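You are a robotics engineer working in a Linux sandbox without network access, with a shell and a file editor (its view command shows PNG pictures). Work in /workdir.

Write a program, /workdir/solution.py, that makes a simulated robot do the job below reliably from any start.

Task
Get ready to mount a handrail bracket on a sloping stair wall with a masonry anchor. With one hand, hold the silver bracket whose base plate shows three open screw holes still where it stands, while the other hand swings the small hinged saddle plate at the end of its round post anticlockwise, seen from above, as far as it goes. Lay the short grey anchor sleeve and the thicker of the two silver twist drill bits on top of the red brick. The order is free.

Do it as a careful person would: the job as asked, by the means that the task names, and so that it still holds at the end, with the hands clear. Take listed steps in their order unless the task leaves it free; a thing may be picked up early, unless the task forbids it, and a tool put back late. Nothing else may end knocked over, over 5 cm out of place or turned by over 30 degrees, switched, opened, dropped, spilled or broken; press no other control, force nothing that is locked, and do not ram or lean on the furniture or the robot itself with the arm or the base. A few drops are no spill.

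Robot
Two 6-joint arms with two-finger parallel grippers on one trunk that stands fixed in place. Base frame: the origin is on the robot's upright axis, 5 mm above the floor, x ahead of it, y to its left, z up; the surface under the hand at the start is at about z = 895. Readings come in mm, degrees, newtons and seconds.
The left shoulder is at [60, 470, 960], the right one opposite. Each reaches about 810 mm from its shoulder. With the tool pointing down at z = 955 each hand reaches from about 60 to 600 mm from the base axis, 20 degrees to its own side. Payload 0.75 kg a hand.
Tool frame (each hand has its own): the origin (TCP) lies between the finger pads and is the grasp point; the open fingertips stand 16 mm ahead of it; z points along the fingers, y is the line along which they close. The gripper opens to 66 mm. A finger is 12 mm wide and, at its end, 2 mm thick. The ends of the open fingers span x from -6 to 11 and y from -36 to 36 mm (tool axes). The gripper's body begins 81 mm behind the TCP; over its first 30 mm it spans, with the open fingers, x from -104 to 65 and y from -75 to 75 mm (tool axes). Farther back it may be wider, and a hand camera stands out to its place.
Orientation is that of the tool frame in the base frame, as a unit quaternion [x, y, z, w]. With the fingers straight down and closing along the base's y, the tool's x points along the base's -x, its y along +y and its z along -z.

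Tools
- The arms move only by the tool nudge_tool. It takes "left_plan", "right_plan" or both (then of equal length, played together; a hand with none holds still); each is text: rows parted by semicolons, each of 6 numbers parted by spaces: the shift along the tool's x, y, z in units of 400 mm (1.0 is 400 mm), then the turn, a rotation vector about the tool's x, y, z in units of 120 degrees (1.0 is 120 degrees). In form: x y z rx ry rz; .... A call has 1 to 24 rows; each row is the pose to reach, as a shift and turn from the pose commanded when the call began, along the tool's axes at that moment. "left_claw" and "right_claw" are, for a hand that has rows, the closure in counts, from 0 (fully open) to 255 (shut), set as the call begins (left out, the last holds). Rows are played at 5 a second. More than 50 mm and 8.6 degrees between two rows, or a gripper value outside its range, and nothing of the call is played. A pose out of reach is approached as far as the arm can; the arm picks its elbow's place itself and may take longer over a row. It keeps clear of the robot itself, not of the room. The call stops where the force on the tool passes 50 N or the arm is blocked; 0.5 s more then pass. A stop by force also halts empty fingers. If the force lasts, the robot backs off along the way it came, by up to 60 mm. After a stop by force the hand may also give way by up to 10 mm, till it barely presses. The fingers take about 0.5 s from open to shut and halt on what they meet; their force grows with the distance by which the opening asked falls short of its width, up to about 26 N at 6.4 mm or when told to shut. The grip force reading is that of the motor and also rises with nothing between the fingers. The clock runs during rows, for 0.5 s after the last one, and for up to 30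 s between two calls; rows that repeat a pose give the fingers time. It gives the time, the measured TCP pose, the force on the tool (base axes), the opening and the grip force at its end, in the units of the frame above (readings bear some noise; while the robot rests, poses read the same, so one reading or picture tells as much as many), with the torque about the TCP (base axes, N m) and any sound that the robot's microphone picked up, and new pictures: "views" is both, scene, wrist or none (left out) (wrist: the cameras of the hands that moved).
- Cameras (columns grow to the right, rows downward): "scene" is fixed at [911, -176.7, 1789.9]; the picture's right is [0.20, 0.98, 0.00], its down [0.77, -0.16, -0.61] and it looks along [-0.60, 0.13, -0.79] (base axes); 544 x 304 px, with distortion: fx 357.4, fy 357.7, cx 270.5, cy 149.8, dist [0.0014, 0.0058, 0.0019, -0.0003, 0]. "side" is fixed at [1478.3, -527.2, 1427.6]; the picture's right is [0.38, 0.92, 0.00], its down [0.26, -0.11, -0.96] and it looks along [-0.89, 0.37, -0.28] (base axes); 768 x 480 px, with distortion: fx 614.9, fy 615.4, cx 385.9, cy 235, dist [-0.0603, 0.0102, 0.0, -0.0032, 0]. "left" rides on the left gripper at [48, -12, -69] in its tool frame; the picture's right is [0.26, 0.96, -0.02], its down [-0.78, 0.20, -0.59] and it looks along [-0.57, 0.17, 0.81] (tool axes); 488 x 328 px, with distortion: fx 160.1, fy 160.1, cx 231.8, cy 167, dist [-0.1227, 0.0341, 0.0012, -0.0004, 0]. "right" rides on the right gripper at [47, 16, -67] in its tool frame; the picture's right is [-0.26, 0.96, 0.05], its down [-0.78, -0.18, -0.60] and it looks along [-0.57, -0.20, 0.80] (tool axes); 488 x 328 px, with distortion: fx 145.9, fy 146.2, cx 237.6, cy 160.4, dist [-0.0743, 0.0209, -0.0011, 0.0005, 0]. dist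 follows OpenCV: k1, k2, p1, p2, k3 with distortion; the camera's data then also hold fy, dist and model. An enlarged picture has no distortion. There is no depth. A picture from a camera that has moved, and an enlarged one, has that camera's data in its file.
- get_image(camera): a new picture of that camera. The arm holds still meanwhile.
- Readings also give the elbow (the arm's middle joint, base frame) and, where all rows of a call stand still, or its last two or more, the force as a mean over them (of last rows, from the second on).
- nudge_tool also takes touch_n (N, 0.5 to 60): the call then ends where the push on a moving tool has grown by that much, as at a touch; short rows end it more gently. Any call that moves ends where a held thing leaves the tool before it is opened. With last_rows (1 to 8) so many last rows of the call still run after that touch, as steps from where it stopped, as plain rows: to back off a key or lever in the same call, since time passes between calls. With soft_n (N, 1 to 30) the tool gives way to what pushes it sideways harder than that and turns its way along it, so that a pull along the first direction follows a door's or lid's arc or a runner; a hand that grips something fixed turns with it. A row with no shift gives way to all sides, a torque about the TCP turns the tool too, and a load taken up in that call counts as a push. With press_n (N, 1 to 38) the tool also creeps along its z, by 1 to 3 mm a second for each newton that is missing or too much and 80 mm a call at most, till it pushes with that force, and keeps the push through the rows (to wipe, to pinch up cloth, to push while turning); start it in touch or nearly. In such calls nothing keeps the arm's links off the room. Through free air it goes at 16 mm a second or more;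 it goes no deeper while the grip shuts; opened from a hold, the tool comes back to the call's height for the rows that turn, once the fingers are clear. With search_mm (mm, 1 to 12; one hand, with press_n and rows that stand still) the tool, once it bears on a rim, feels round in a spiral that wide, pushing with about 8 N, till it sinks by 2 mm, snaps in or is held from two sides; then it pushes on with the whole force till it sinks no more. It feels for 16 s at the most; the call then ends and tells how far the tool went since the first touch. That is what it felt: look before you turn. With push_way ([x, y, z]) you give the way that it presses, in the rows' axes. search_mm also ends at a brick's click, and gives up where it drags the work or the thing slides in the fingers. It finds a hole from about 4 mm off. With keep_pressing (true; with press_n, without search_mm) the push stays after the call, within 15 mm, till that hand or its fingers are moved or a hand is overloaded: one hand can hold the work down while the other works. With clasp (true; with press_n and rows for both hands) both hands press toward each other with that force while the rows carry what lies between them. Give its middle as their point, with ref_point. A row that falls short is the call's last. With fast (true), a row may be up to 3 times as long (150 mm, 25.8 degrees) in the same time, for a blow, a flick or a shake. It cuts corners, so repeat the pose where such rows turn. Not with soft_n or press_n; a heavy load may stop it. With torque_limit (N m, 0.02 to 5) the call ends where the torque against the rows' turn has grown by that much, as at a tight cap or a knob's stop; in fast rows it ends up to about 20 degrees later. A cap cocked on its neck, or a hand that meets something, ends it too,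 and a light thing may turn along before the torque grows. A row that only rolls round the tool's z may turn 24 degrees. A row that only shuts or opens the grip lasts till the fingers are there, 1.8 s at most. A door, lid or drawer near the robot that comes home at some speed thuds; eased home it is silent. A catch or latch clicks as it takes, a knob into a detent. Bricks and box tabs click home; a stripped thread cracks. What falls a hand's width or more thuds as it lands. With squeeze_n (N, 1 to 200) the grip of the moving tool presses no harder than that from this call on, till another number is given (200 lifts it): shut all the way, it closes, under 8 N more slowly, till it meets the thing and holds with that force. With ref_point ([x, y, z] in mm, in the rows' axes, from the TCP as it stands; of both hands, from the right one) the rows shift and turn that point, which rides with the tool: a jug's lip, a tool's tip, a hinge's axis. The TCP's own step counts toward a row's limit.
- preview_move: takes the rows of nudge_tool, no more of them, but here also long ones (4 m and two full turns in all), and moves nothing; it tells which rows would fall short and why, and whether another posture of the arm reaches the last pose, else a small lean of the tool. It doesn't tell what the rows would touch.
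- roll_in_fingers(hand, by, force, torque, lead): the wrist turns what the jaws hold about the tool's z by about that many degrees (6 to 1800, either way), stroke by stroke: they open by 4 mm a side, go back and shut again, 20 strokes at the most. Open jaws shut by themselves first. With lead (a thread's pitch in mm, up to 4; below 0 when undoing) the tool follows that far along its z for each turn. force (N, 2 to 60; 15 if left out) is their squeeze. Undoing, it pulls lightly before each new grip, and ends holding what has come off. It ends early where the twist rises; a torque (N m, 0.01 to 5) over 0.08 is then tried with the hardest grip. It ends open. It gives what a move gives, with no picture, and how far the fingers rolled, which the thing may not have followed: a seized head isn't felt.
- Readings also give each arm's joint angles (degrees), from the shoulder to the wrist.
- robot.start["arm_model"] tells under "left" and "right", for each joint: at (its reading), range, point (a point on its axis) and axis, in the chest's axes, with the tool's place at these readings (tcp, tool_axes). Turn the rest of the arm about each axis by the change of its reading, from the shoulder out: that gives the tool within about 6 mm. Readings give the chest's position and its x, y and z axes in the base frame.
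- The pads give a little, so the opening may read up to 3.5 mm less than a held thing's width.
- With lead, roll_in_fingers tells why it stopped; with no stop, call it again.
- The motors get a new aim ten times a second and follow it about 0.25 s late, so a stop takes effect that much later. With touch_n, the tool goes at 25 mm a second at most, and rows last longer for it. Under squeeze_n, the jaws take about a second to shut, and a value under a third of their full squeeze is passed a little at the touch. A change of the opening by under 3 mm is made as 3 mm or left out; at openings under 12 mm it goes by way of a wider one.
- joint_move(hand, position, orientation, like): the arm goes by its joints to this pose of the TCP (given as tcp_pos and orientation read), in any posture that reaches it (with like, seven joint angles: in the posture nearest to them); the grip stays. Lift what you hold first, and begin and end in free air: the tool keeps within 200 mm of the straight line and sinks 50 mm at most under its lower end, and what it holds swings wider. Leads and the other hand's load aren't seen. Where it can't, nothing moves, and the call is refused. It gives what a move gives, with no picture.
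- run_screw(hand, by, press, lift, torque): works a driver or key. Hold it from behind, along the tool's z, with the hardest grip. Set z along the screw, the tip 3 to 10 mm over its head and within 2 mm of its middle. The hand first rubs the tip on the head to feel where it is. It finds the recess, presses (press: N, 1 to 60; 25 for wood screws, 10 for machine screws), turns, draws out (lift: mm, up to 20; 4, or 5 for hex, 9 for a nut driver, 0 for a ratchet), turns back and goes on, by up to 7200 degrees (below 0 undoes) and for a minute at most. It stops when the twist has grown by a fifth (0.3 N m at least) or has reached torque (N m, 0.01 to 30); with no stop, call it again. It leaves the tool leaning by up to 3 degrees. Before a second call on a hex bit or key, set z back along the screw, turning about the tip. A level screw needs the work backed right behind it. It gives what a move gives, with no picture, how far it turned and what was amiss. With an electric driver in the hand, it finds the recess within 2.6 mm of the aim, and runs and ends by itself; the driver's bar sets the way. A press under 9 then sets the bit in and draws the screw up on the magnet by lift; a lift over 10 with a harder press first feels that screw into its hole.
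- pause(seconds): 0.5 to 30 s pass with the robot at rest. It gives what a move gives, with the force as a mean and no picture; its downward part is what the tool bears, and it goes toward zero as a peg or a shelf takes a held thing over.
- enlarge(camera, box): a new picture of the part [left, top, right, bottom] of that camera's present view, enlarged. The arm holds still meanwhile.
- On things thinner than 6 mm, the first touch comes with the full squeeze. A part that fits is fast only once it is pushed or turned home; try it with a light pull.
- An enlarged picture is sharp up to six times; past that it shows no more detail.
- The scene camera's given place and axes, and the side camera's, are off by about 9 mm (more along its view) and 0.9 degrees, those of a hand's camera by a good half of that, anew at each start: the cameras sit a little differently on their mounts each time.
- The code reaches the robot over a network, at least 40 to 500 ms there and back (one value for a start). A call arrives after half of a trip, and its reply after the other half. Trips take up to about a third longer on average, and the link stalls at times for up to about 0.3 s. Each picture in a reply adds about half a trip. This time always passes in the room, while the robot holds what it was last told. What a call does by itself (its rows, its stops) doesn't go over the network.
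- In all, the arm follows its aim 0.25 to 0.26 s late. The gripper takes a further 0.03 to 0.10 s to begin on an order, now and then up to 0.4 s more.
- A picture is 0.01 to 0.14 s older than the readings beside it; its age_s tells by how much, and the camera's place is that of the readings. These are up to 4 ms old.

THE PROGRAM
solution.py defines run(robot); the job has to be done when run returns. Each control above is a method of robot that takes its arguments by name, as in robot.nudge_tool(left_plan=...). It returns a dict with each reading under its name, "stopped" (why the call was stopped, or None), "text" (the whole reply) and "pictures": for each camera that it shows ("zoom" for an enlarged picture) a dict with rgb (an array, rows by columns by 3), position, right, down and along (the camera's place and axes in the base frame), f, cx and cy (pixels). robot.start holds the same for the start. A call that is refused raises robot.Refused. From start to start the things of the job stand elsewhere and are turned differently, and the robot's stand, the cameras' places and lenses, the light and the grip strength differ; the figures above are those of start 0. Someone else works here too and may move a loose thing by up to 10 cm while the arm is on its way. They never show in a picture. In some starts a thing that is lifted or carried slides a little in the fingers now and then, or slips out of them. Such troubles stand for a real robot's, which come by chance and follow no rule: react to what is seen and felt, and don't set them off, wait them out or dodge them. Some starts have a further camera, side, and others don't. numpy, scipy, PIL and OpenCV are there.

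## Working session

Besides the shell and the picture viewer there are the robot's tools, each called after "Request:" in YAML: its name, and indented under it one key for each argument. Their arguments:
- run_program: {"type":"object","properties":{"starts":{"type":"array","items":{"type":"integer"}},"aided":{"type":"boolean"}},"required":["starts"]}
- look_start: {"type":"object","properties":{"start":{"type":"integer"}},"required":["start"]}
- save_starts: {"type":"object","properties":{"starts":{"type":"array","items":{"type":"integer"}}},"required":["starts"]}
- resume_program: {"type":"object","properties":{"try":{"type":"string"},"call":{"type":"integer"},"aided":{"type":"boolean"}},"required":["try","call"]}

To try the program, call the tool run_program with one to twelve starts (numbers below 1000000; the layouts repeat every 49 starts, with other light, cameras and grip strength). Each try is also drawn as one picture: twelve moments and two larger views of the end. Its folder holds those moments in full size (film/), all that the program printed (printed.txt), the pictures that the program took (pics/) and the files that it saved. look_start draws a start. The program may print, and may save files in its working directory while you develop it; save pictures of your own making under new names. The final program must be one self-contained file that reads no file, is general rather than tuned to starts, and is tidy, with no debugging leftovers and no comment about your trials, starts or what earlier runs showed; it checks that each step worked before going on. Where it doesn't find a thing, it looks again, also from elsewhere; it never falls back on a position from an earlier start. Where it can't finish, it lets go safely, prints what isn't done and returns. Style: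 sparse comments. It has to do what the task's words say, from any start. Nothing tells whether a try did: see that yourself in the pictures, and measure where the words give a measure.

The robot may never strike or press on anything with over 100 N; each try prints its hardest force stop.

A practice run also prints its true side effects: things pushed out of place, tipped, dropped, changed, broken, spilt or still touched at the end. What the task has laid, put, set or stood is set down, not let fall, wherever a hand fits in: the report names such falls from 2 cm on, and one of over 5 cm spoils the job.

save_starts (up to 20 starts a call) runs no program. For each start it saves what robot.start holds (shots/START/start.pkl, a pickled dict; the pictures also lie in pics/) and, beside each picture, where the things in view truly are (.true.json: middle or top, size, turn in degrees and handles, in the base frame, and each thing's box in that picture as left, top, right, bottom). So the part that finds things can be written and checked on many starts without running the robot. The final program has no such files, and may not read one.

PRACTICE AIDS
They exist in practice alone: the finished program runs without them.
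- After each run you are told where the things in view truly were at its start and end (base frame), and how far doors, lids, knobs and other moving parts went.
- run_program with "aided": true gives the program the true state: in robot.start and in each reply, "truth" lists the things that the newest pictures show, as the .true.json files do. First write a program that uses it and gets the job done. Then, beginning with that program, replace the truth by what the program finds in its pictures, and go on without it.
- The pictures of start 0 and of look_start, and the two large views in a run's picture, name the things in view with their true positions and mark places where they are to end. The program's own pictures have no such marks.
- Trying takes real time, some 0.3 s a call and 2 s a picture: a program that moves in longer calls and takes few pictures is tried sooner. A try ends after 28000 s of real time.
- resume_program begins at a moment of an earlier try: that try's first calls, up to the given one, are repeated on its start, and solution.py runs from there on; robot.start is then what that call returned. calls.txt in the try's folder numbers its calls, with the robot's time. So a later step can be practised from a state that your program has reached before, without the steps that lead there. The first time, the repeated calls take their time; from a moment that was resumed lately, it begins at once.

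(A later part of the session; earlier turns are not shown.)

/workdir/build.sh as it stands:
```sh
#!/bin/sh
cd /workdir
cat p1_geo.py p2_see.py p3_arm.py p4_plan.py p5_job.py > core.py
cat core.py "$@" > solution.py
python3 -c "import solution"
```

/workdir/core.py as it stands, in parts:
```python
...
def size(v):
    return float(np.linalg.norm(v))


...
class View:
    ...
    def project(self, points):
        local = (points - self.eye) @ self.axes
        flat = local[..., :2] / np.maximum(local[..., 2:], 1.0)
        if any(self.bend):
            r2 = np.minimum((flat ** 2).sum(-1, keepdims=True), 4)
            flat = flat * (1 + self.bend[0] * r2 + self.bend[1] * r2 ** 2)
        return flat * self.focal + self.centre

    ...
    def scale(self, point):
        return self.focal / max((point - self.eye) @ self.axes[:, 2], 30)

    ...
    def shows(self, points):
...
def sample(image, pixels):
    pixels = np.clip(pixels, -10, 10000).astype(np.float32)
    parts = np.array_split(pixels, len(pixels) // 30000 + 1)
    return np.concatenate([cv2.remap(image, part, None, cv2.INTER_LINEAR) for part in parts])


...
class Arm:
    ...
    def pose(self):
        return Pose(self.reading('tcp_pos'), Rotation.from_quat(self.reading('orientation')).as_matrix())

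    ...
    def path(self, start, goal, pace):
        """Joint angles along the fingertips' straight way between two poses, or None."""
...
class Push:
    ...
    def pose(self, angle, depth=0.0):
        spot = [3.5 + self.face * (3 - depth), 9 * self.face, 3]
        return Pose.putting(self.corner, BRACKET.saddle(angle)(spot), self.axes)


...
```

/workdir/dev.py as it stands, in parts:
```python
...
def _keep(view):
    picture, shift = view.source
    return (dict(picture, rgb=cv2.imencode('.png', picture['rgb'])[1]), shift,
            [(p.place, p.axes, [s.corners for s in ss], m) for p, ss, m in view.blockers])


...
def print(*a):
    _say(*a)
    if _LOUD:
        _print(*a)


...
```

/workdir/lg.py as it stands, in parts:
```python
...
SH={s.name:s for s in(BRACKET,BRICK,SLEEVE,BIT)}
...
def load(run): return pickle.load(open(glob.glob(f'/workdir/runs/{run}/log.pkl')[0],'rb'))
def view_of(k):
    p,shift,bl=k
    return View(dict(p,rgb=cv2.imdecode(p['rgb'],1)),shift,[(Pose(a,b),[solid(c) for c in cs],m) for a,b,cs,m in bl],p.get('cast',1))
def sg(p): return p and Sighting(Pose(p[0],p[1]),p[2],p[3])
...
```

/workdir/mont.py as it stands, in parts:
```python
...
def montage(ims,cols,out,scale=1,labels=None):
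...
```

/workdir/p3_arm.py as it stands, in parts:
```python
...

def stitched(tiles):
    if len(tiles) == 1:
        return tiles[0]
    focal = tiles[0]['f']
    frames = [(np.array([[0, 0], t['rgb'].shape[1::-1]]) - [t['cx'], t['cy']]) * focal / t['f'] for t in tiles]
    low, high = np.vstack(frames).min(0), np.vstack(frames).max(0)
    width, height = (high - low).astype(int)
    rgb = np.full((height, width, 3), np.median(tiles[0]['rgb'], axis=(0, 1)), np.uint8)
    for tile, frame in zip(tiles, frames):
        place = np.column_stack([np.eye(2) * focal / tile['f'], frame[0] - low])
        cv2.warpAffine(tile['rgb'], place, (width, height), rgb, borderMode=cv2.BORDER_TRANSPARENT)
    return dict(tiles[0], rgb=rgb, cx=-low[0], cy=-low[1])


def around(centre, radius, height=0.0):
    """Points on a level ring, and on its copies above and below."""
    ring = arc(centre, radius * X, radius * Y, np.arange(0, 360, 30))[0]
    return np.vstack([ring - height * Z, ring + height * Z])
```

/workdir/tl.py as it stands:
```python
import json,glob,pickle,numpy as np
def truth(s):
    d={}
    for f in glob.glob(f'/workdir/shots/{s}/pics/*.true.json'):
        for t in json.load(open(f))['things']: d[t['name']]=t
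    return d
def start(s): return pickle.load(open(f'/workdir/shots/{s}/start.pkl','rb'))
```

View /workdir/v/b.png

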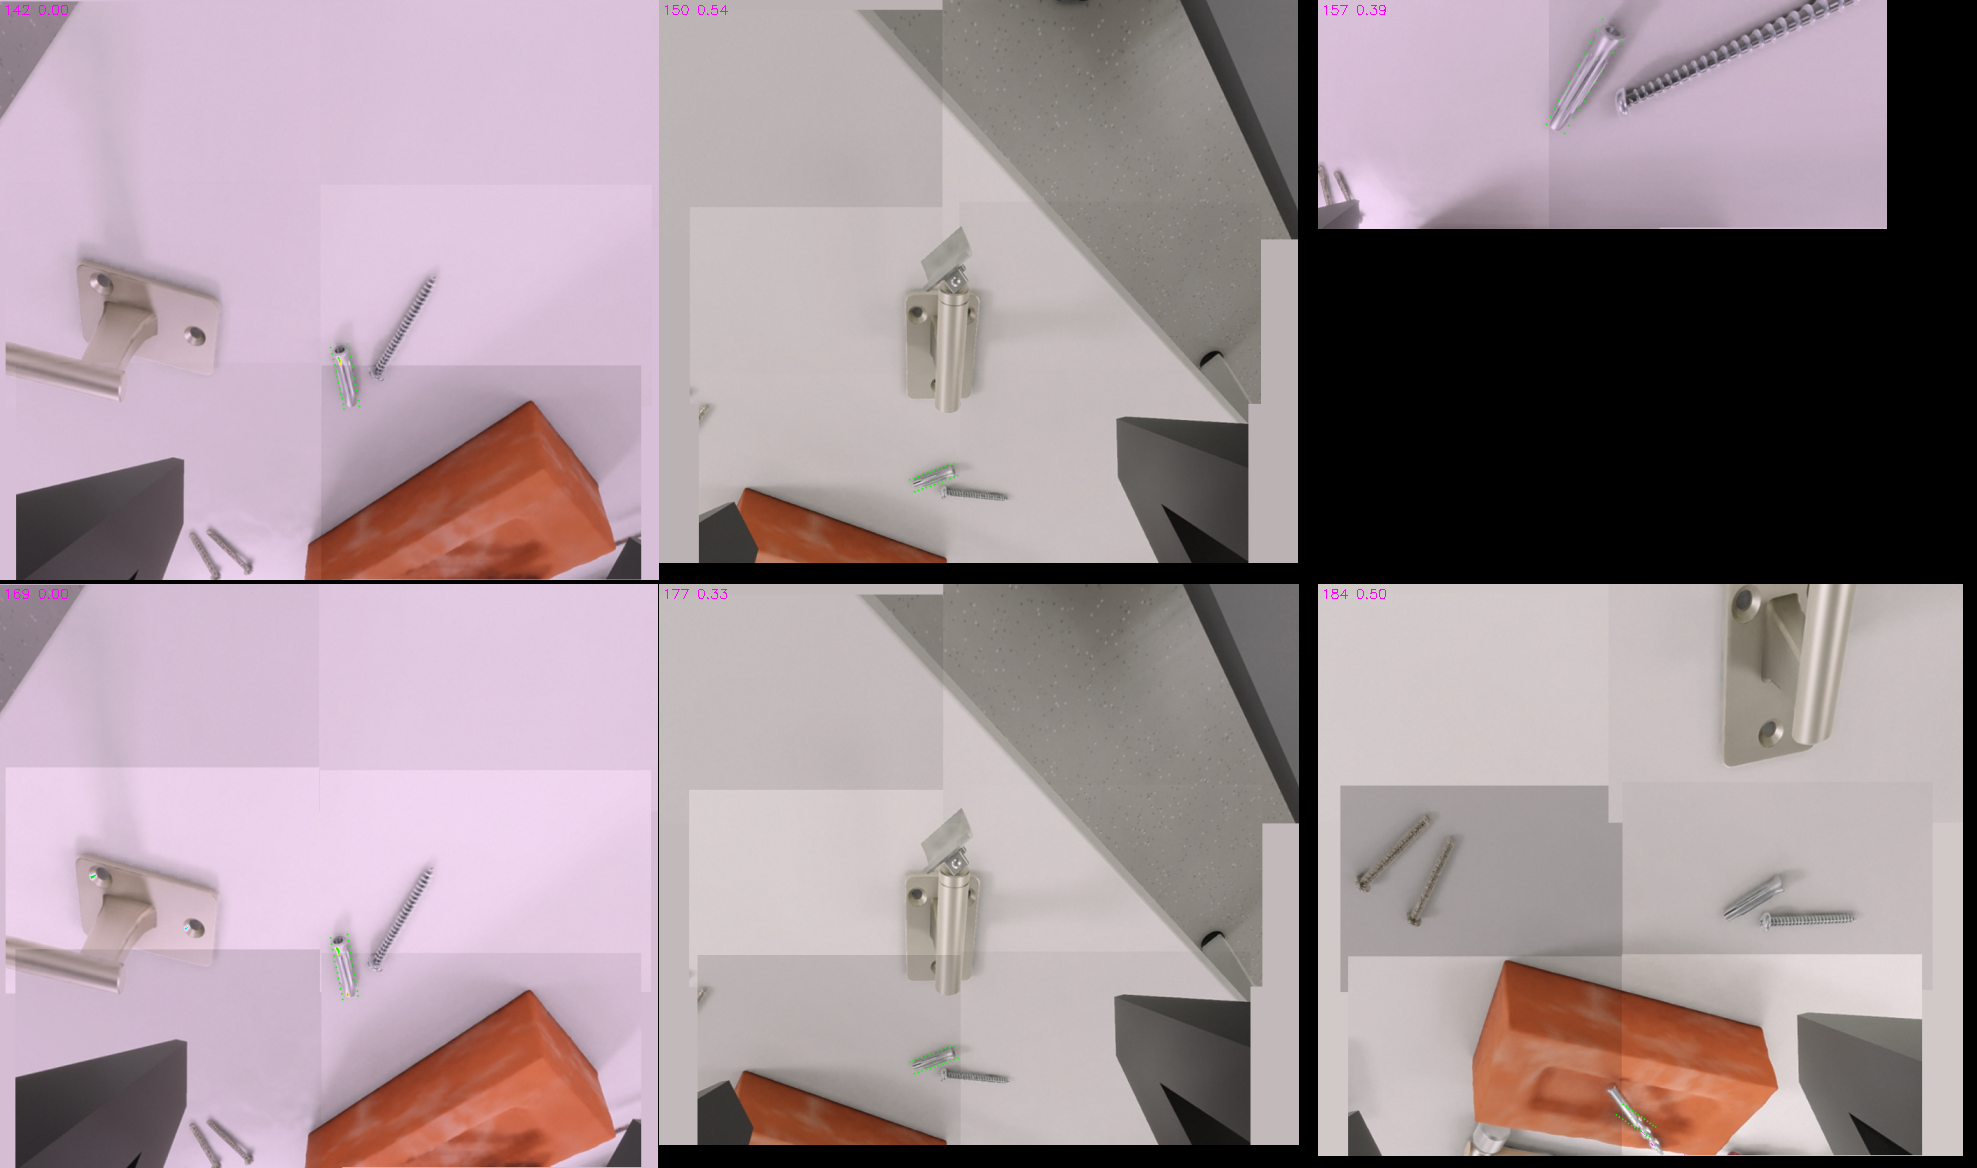

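View /workdir/v/c.png

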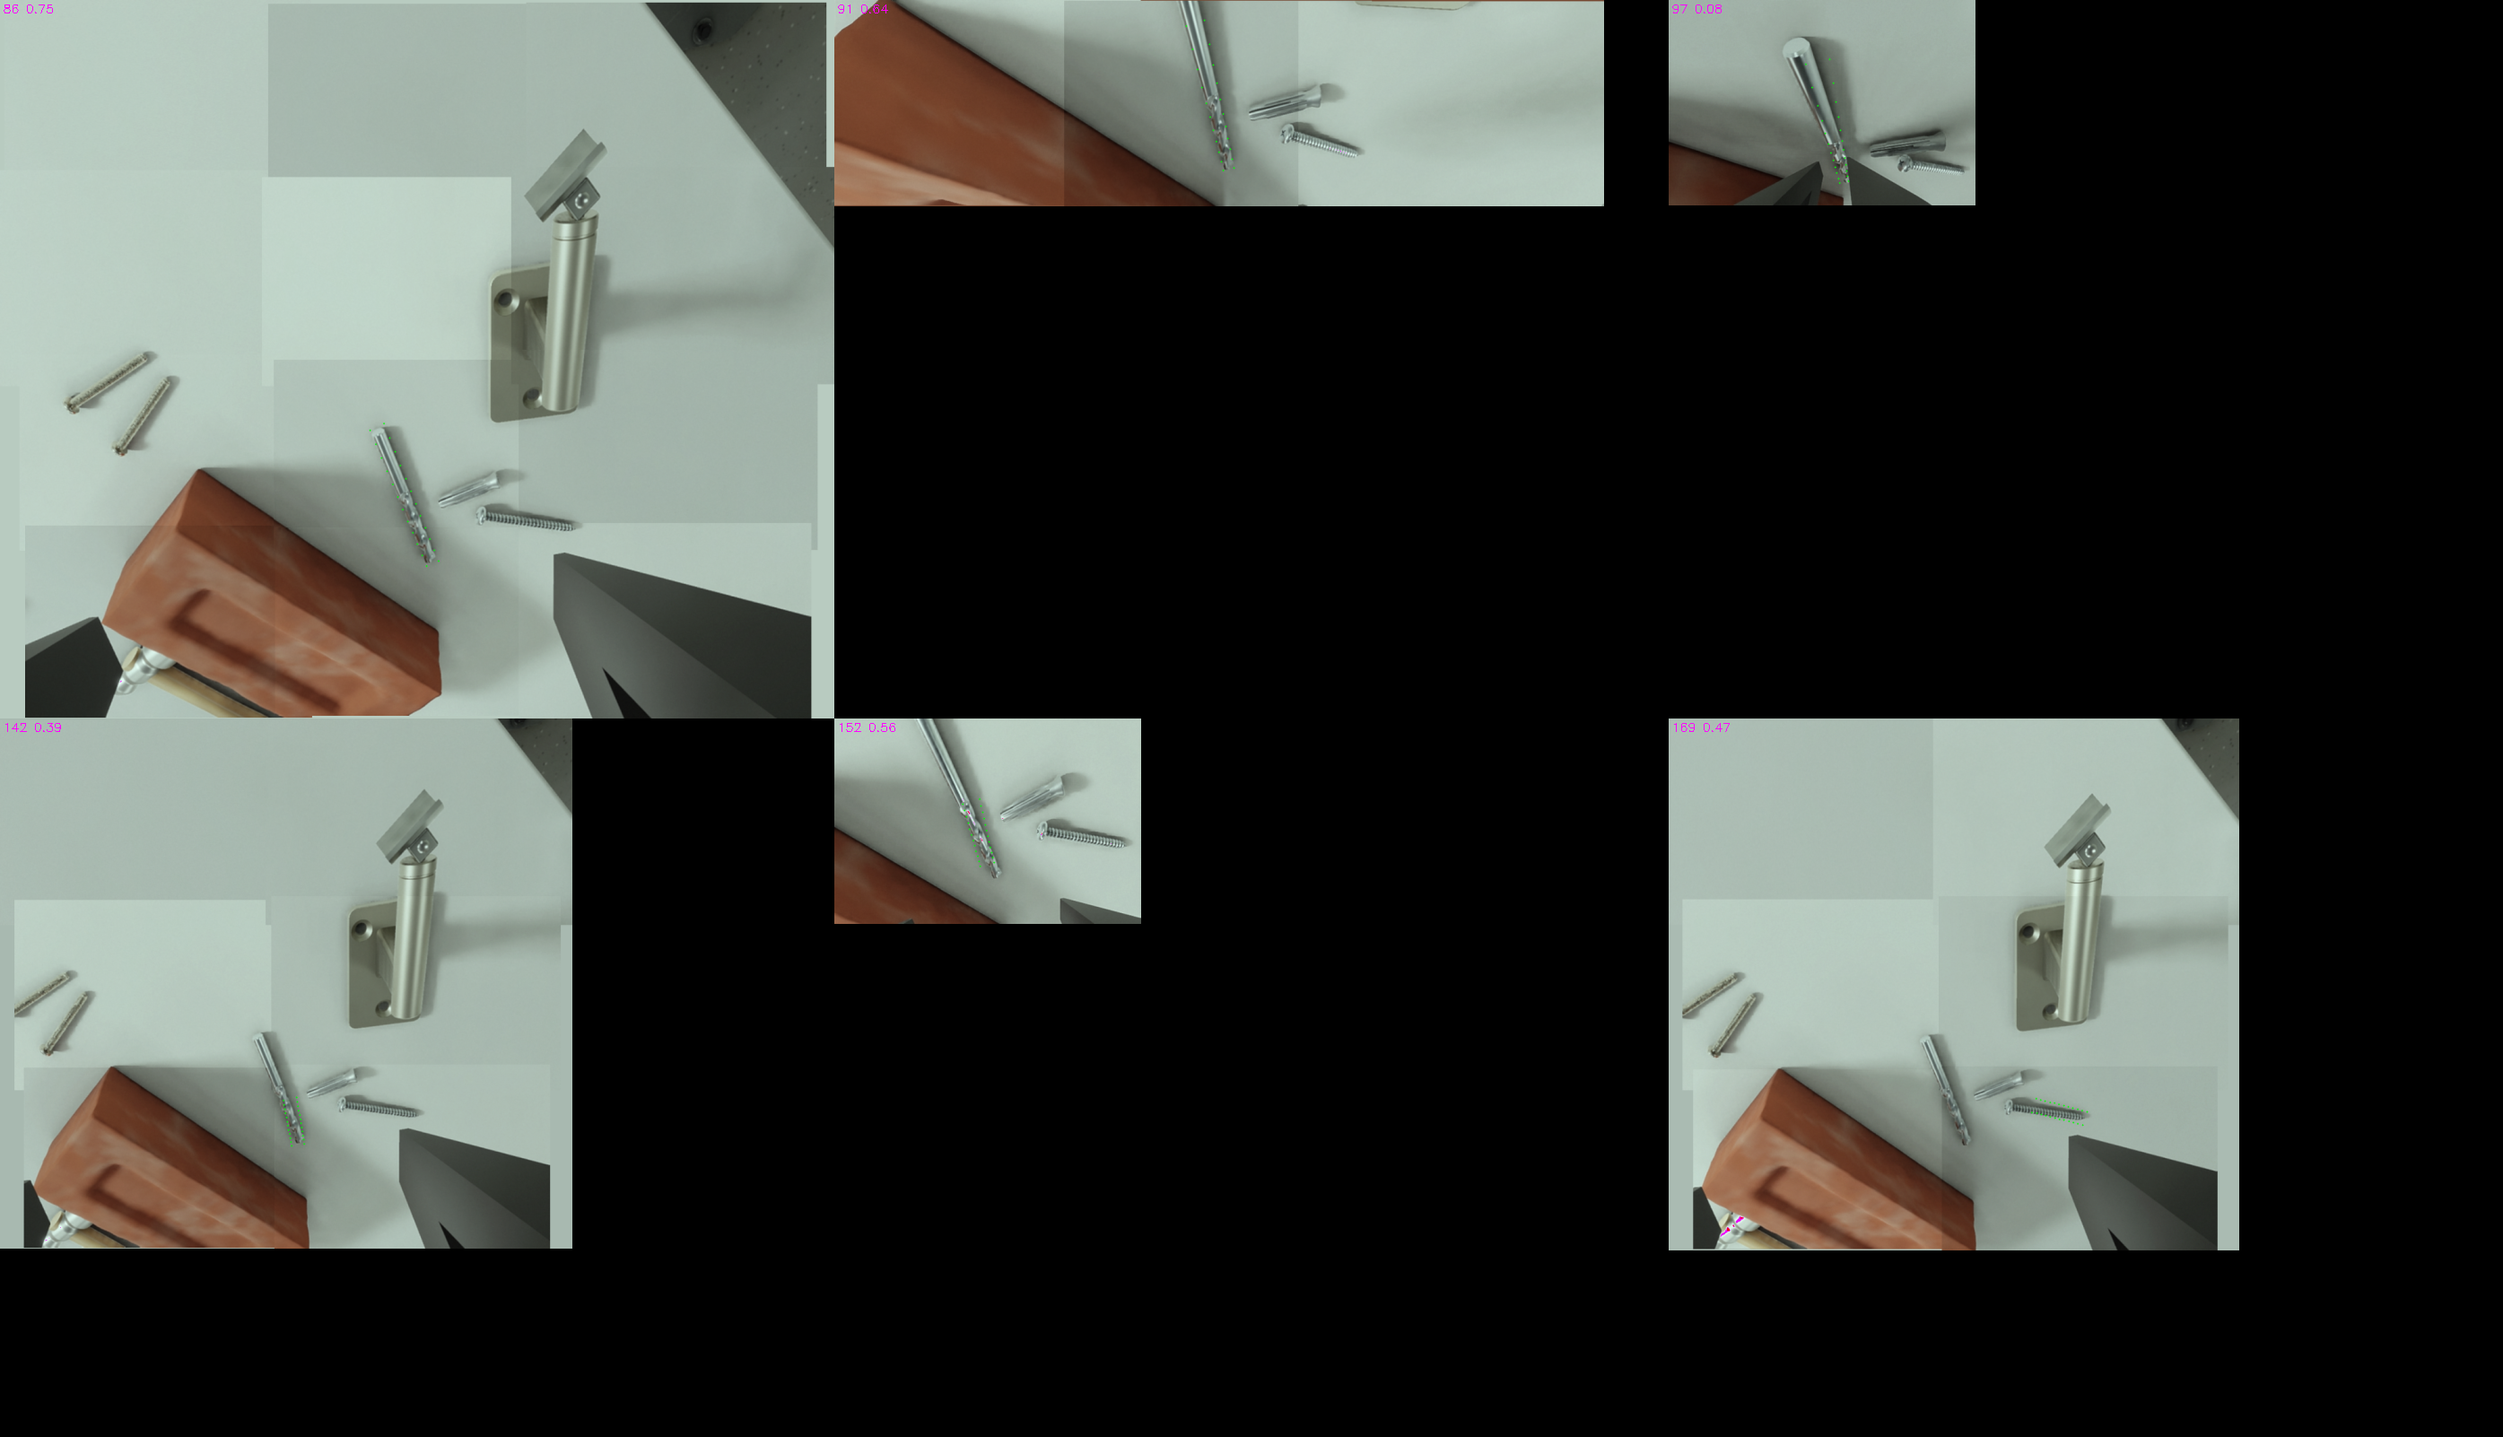

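View /workdir/v/a.png

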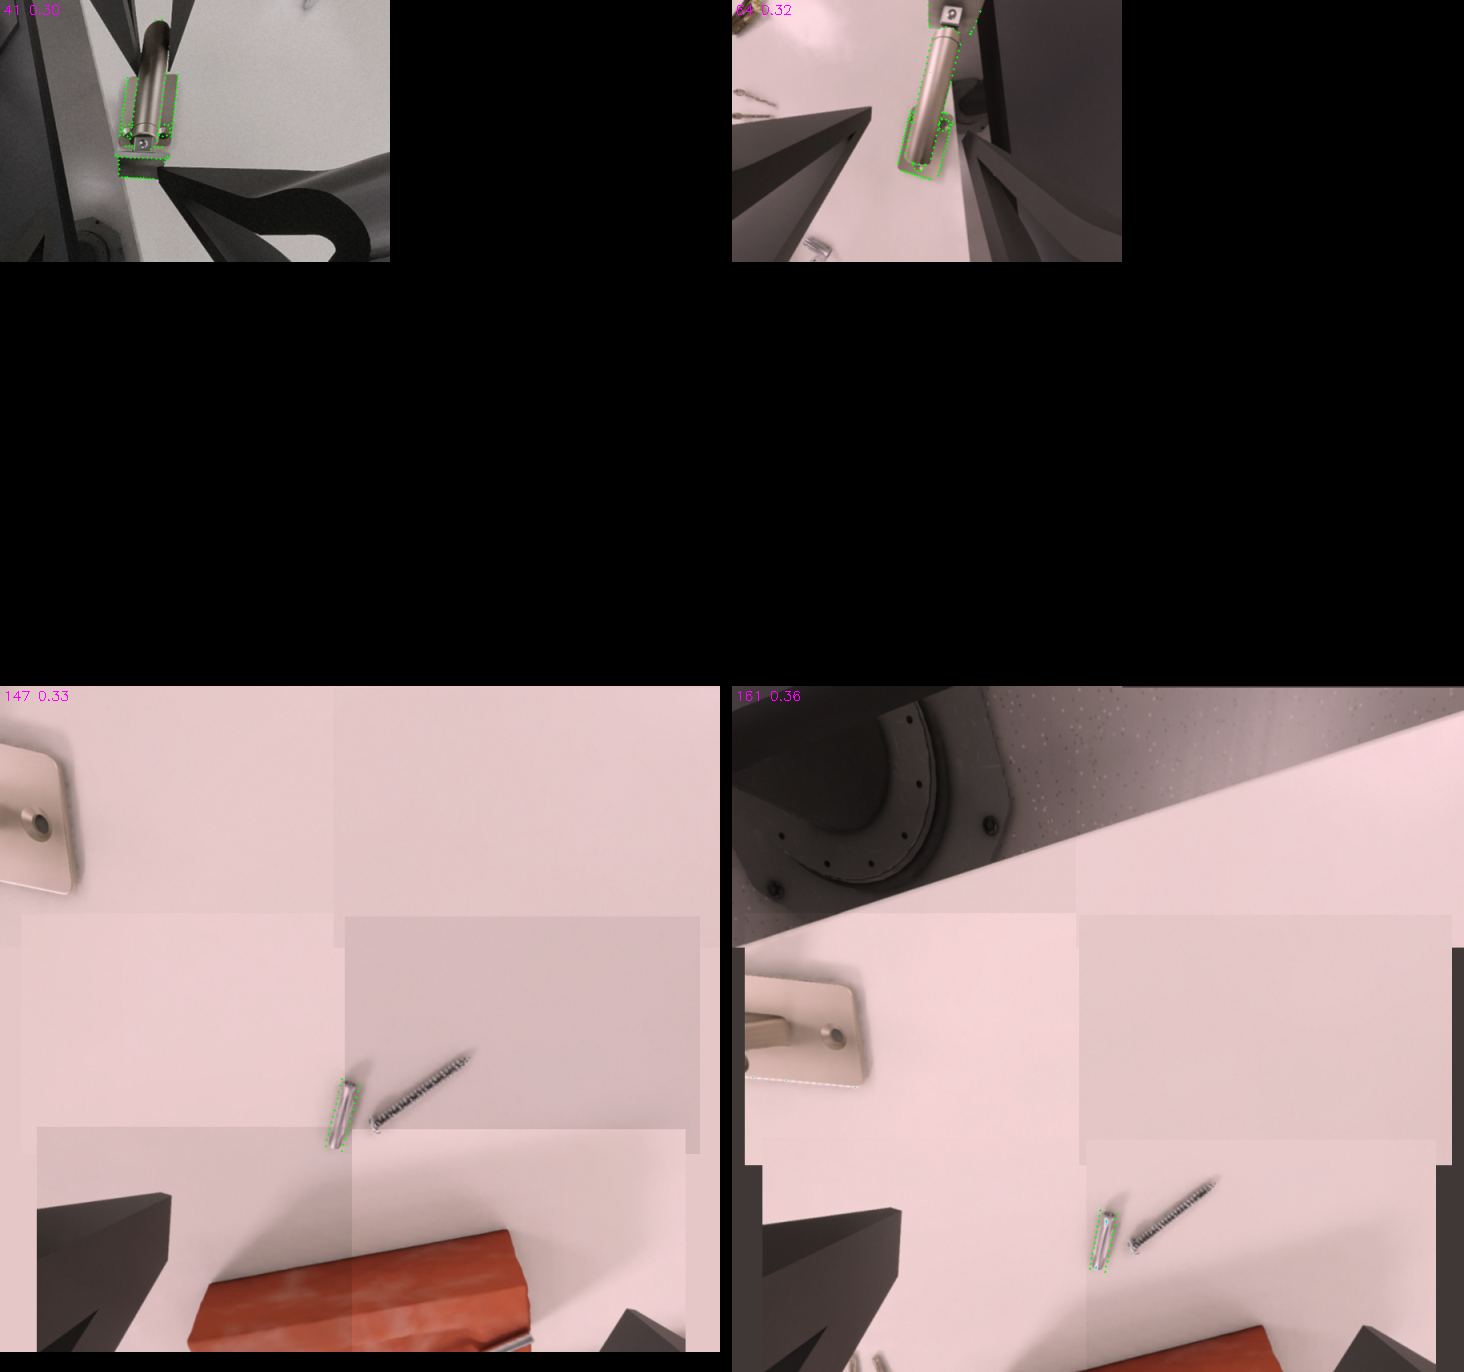

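```bash
cd /workdir
ls runs/009_start2/pics | head -8; ls runs/009_start2/pics | wc -l; cat runs/009_start2/pics/$(ls runs/009_start2/pics | grep zoom.json | head -1); echo; head -12 runs/009_start2/calls.txt | cut -c1-150; grep -c enlarge runs/009_start2/calls.txt; cat mont.py; du -sh runs; df -h . | tail -1
```

```text
000_left.json
000_left.png
000_right.json
000_right.png
000_scene.json
000_scene.png
000_side.json
000_side.png
248
{"position": [252.3, 277.8, 1214.9], "right": [-0.2695, 0.9629, 0.0021], "down": [0.8059, 0.2244, 0.5479], "along": [0.5271, 0.1493, -0.8365], "f": 263.5, "cx": 235.8, "cy": 157.8, "age_s": 0.108}
1 0.1 s enlarge
2 0.6 s enlarge
3 3.1 s nudge_tool
4 6.8 s nudge_tool
5 7.1 s enlarge
6 7.8 s enlarge
7 8.1 s enlarge
8 8.4 s enlarge
9 8.8 s enlarge
10 28.9 s nudge_tool
11 31.0 s nudge_tool
12 31.2 s enlarge
120
import sys,cv2,numpy as np
def montage(ims,cols,out,scale=1,labels=None):
    ims=[cv2.imread(i) if isinstance(i,str) else i for i in ims]
    ims=[cv2.resize(i,None,fx=scale,fy=scale,interpolation=cv2.INTER_AREA if scale<1 else cv2.INTER_CUBIC) for i in ims]
    h=max(i.shape[0] for i in ims); w=max(i.shape[1] for i in ims)
    rows=-(-len(ims)//cols); M=np.zeros((rows*h,cols*w,3),np.uint8)
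    for k,i in enumerate(ims):
        if i.ndim==2: i=cv2.cvtColor(i,cv2.COLOR_GRAY2BGR)
        M[k//cols*h:k//cols*h+i.shape[0],k%cols*w:k%cols*w+i.shape[1]]=i
        if labels: cv2.putText(M,str(labels[k]),(k%cols*w+3,k//cols*h+14),0,.45,(255,0,255),1)
    cv2.imwrite(out,M)
if __name__=='__main__':
    fs=sys.argv[3:]
    montage(fs,int(sys.argv[1]),'/workdir/v/a.png',float(sys.argv[2]),[f.split('/')[1].split('_')[-1][5:]+':'+f.split('/')[-1][:-4] for f in fs])
301M	runs
/dev/vda        252G  1.9G   80G   3% /
```

```bash
cd /workdir && ls runs/009_start2/pics | sed -n 9,20p | tr '\n' ' '; python3 - <<'E'
import re
s=open('p3_arm.py').read()
a=s.index('def stitched'); b=s.index('def around')
s=s[:a]+'''def stitched(tiles):
    """One picture from overlapping tiles, blended since each has an exposure of its own."""
    if len(tiles) == 1:
        return tiles[0]
    focal = tiles[0]['f']
    frames = [(np.array([[0, 0], t['rgb'].shape[1::-1]]) - [t['cx'], t['cy']]) * focal / t['f'] for t in tiles]
    low, high = np.vstack(frames).min(0), np.vstack(frames).max(0)
    total = 30 * np.append(np.median([tile['rgb'][::9, ::9] for tile in tiles], axis=(0, 1, 2)), 1).astype(np.float32)
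    for tile, frame in zip(tiles, frames):
        rows, columns = (np.minimum(np.arange(n), np.arange(n)[::-1]) for n in tile['rgb'].shape[:2])
        weight = np.minimum.outer(rows, columns)[..., None].astype(np.float32) ** 2
        place = np.column_stack([np.eye(2) * focal / tile['f'], frame[0] - low])
        total = total + cv2.warpAffine(np.dstack([tile['rgb'] * weight, weight]), place, (high - low).astype(int))
    return dict(tiles[0], rgb=total[..., :3] / total[..., 3:], cx=-low[0], cy=-low[1])


'''+s[b:]
open('p3_arm.py','w').write(s)
s=open('dev.py').read()
s=s.replace("cv2.imencode('.png', picture['rgb'])","cv2.imencode('.png', np.round(picture['rgb']).astype(np.uint8))")
open('dev.py','w').write(s)
E
./build.sh dev.py; for r in runs/00[78]*; do echo $r $(ls $r/pics | wc -l) $(grep -c enlarge $r/calls.txt); done
```

```text
001_zoom.json 001_zoom.png 002_zoom.json 002_zoom.png 006_zoom.json 006_zoom.png 007_zoom.json 007_zoom.png 008_zoom.json 008_zoom.png 009_zoom.json 009_zoom.png runs/007_start0 104 48
runs/008_start1 62 27
runs/008_start24 12 2
runs/008_start5 110 51
```

```bash
cd /workdir && cat > ds.py <<'E'
from lg import *
import json,os
def cases(pattern,names=('anchor sleeve','thick drill bit')):
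    for d in sorted(glob.glob('/workdir/runs/'+pattern)):
        if not os.path.exists(d+'/log.pkl'): continue
        run=d.split('/')[-1]; L=load(run); old=int(run[:3])<10
        zooms=sorted(glob.glob(d+'/pics/*_zoom.png')); k=0; tiles=[]; cam=None
        for e in L:
            if e[0]=='call':
                if e[2]=='enlarge':
                    tiles.append(k); k+=1; cam=e[3]['camera']
                else: tiles=[]
            elif e[0]=='find':
                if e[2] in names:
                    v=view_of(e[3])
                    if old and len(tiles)>1 and v.shape[0]*v.shape[1]>170000:
                        ts=[dict(json.load(open(zooms[i][:-3]+'json')),rgb=cv2.imread(zooms[i])[...,::-1]) for i in tiles]
                        v=View(stitched(ts),e[3][1],v.blockers,e[3][0].get('cast',1))
                    yield dict(id='%s.%s:%d'%(run[1:3],run[9:],e[1]),cam=cam,shape=SH[e[2]],view=v,guess=sg(e[4]),args=e[5],kw=e[6],seen=sg(e[7]),true=sg(e[8]))
                tiles=[]
E
cat > t7.py <<'E'
from ds import *
ims=[];lab=[]
for c in cases('00[789]*',('anchor sleeve',)):
    v,t=c['view'],c['true']
    s=c['seen'] if size(c['seen'].pose.place-t.pose.place)<30 else t
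    if not v.shows(s.pose.place[None])[0]: continue
    g=np.dstack(list(np.meshgrid(np.arange(-45,45,1/3),np.arange(-30,30,1/3)))+[np.full((180,270),4.5)])
    ims.append(sample(v.rgb,v.project(s.pose(g))).clip(0,255).astype(np.uint8)[...,::-1]); lab.append(c['id']+' %.1f'%v.scale(s.pose.place))
montage(ims,6,'v/a.png',1,lab); print(len(ims))
E
python3 t7.py
```

```text
34
```

View /workdir/v/a.png

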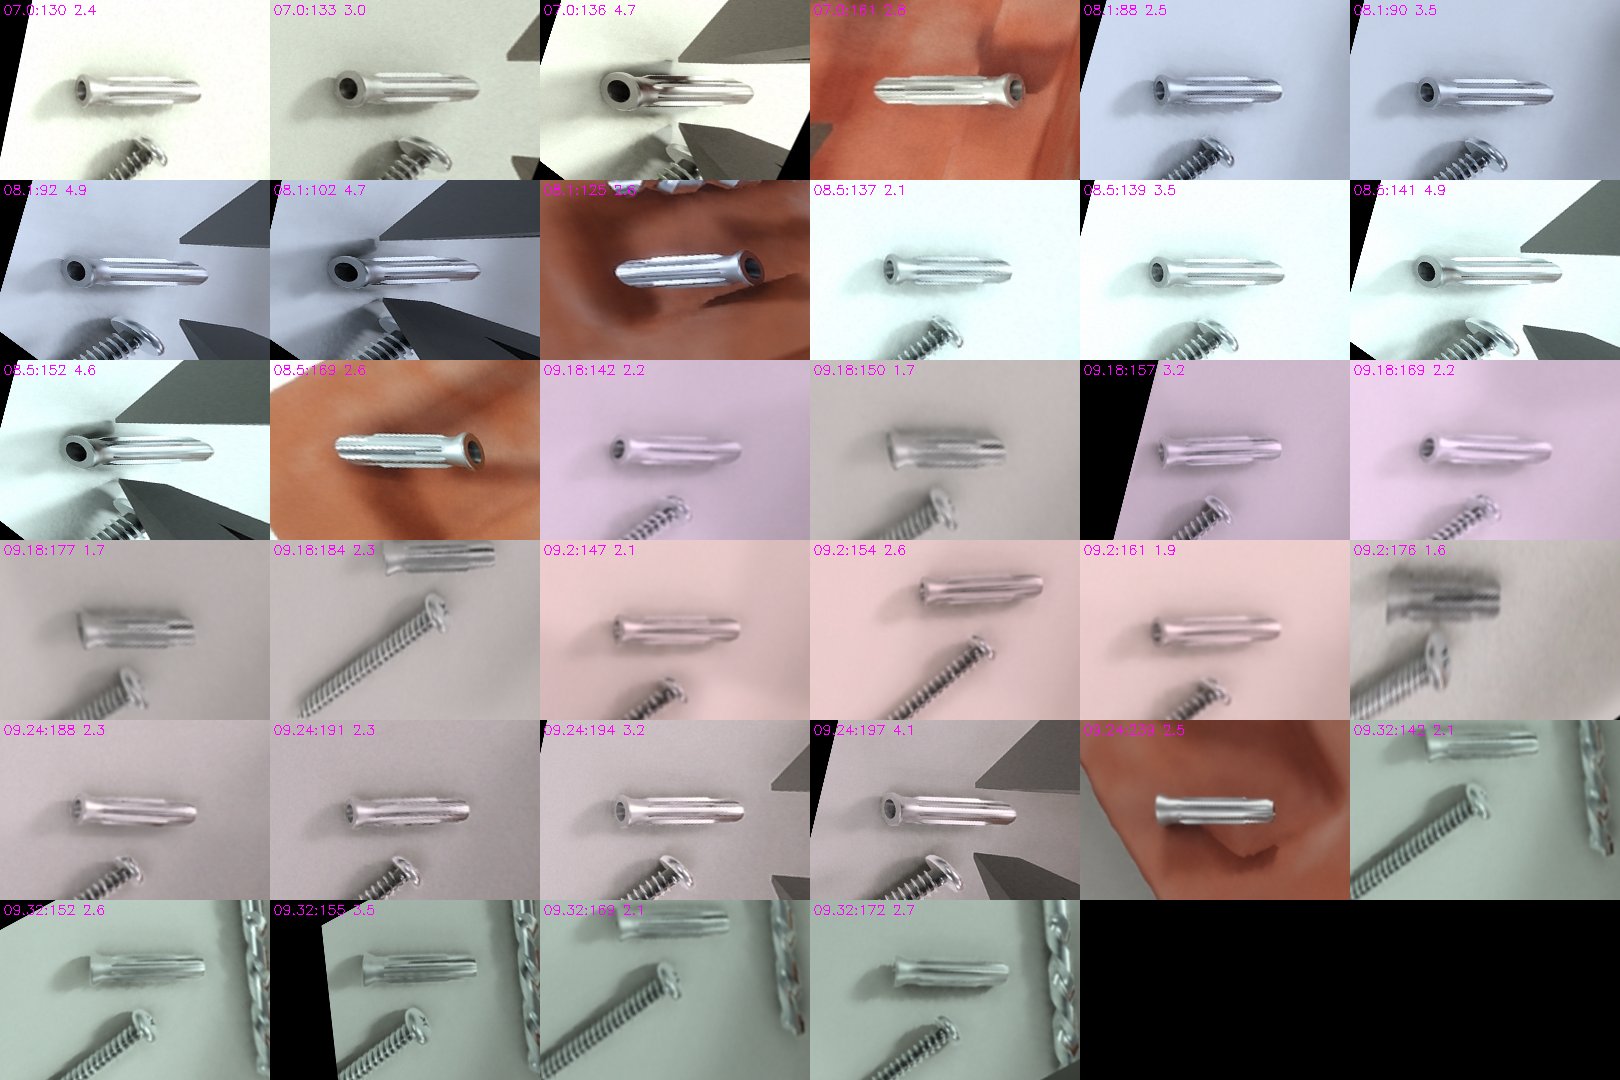

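```bash
cd /workdir && cat > t7.py <<'E'
from ds import *
ims=[];lab=[]
def disc(n): return cv2.getStructuringElement(cv2.MORPH_ELLIPSE,(n,n))
want='07.0:136 08.1:92 08.5:137 08.1:125 09.18:150 09.18:142 09.2:176 09.32:152 09.32:97 09.32:86 09.2:95 09.2:81 09.18:96 09.18:134 09.24:138'.split()
for c in cases('00[789]*'):
    v,t=c['view'],c['true']
    if c['id'] not in want: continue
    s=c['seen'] if size(c['seen'].pose.place-t.pose.place)<30 else t
    g=np.dstack(list(np.meshgrid(np.arange(-70,70,.4),np.arange(-25,25,.4)))+[np.full((125,350),4.5)])
    grey=sample(v.grey,v.project(s.pose(g)))
    ims.append(grey.clip(0,255).astype(np.uint8)); lab.append(c['id'])
    l=np.log(grey+30)
    for n in(9,13,19):
        e=cv2.morphologyEx(l,cv2.MORPH_CLOSE,disc(n))-cv2.morphologyEx(l,cv2.MORPH_OPEN,disc(n))
        ims.append(cv2.applyColorMap((np.sqrt(e/.4)*255).clip(0,255).astype(np.uint8),cv2.COLORMAP_JET)); lab.append('')
montage(ims,4,'v/a.png',.85,lab); print(len(ims))
E
python3 t7.py
```

```text
60
```

View /workdir/v/a.png

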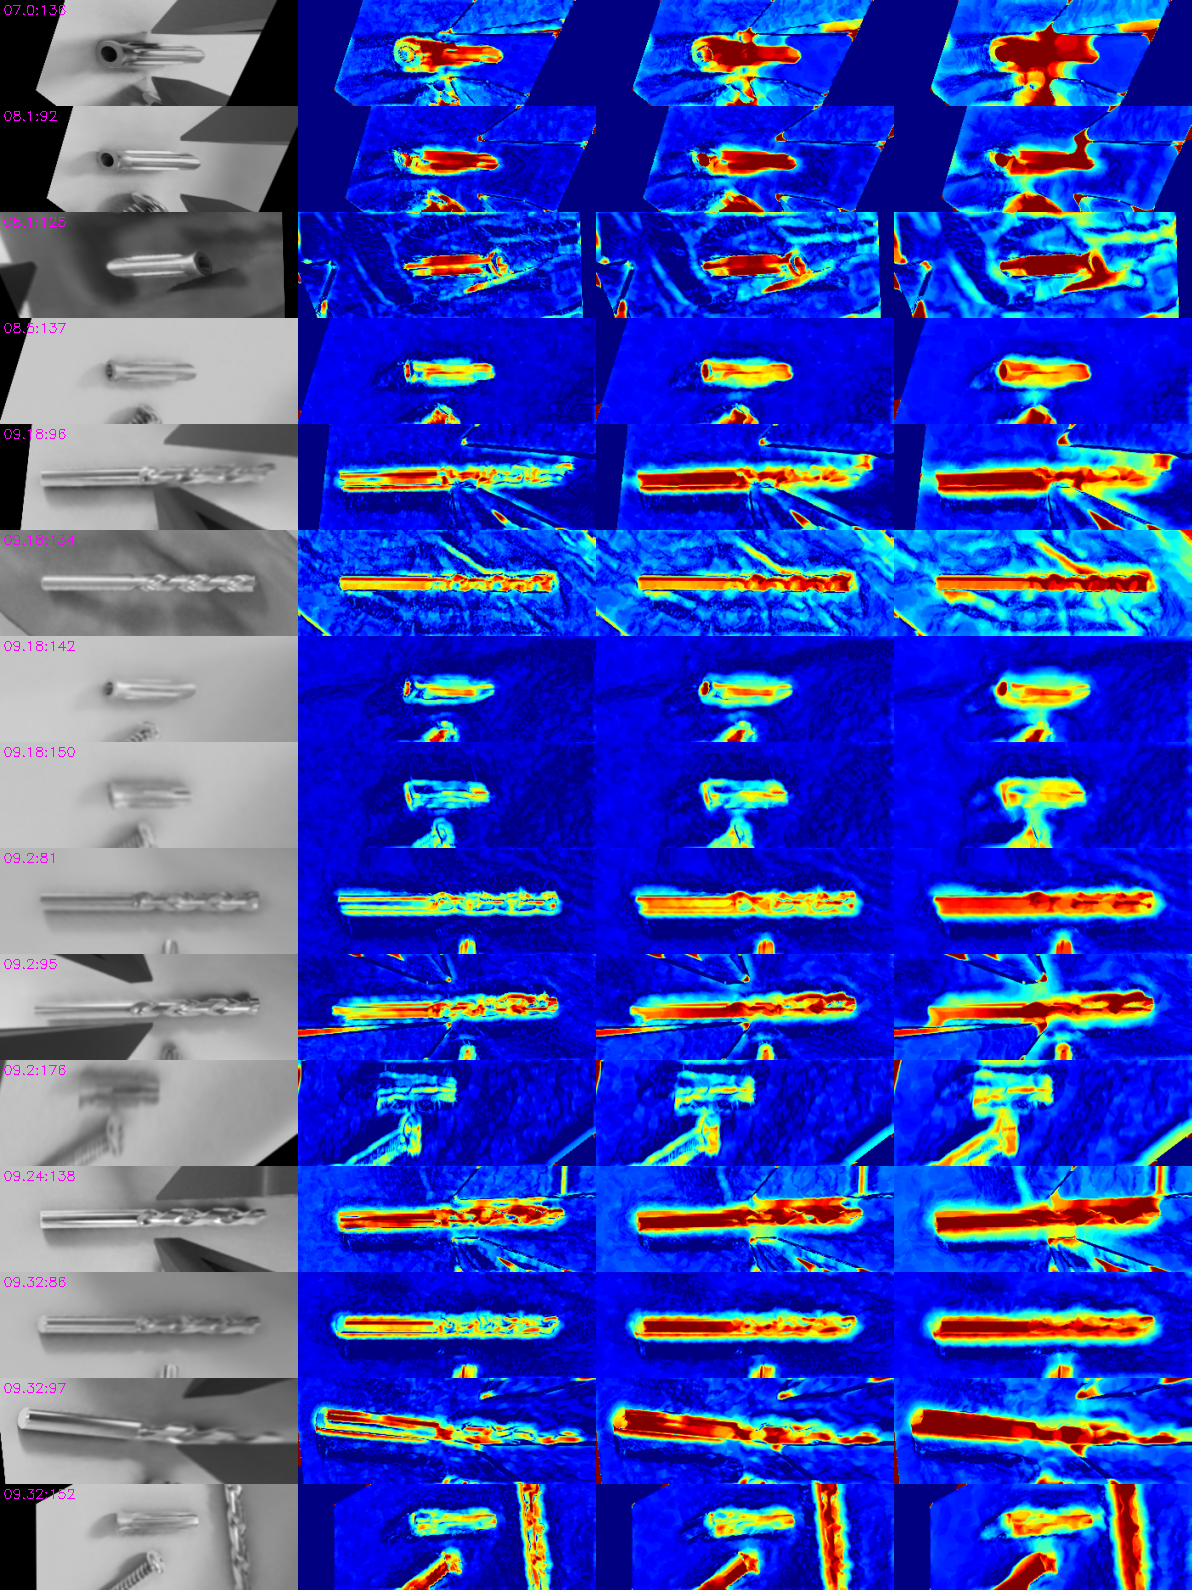

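```bash
cd /workdir && python3 - <<'E'
from tl import *
import collections
c=collections.OrderedDict()
for s in range(39):
    for n,t in truth(s).items():
        c.setdefault(n,[]).append(t)
for n,ts in c.items():
    P=np.array([t.get('centre',[0,0,0]) for t in ts]); print(n,len(ts),ts[0].get('size'),P[:,:2].min(0).round(),P[:,:2].max(0).round())
E
```

```text
bare handrail bracket 39 [48.0, 110.0, 74.0] [ 299. -519.] [458. 203.]
bracket saddle 39 None [ 277. -559.] [458. 153.]
lead anchor 39 [10.0, 10.0, 38.0] [ 434. -379.] [570. 300.]
brick 39 [215.0, 102.0, 65.0] [ 583. -375.] [703. 317.]
thick masonry bit 39 [8.0, 8.0, 102.0] [ 464. -405.] [596. 274.]
drill speed slider 28 None [ 391. -675.] [ 536. -352.]
hammer drill 27 [66.0, 198.0, 145.0] [ 398. -676.] [ 543. -350.]
drill direction switch 23 None [ 412. -521.] [ 556. -345.]
drill trigger 23 None [ 429. -471.] [ 572. -332.]
drill mode collar 25 None [ 451. -466.] [ 592. -314.]
pointed pan-head screw 38 [11.0, 11.0, 67.0] [ 425. -333.] [570. 345.]
drill chuck 24 None [ 480. -462.] [ 620. -289.]
safety goggles 19 [170.0, 139.0, 74.0] [ 341. -688.] [ 524. -548.]
battery pack 19 [74.0, 50.0, 114.0] [ 419. -473.] [ 562. -341.]
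pack release button 19 None [ 473. -461.] [ 612. -296.]
machine screw 31 [10.0, 10.0, 58.0] [ 516. -587.] [605. 117.]
concrete screw 20 [12.0, 12.0, 60.0] [ 496. -402.] [689. 520.]
thin masonry bit 18 [5.0, 5.0, 102.0] [ 492. -467.] [ 611. -207.]
bracket cover plate 12 [51.0, 79.0, 7.0] [ 609. -222.] [676. -76.]
covered handrail bracket 2 [48.0, 110.0, 74.0] [ 610. -584.] [ 632. -580.]
blow-out pump 4 [42.0, 42.0, 234.0] [314. 389.] [423. 695.]
hole brush 2 [16.0, 16.0, 207.0] [519. 404.] [535. 442.]
pump plunger 3 None [371. 290.] [431. 642.]
brass anchor 1 [9.0, 9.0, 30.0] [670. -91.] [670. -91.]
cross-head driver bit 1 [6.0, 6.0, 150.0] [ 572. -355.] [ 572. -355.]
left wall bracket saddle 2 None [409. 431.] [469. 744.]
mounted handrail bracket 2 [48.0, 110.0, 74.0] [471. 460.] [689. 773.]
right wall bracket saddle 1 None [689. 431.] [689. 431.]
```

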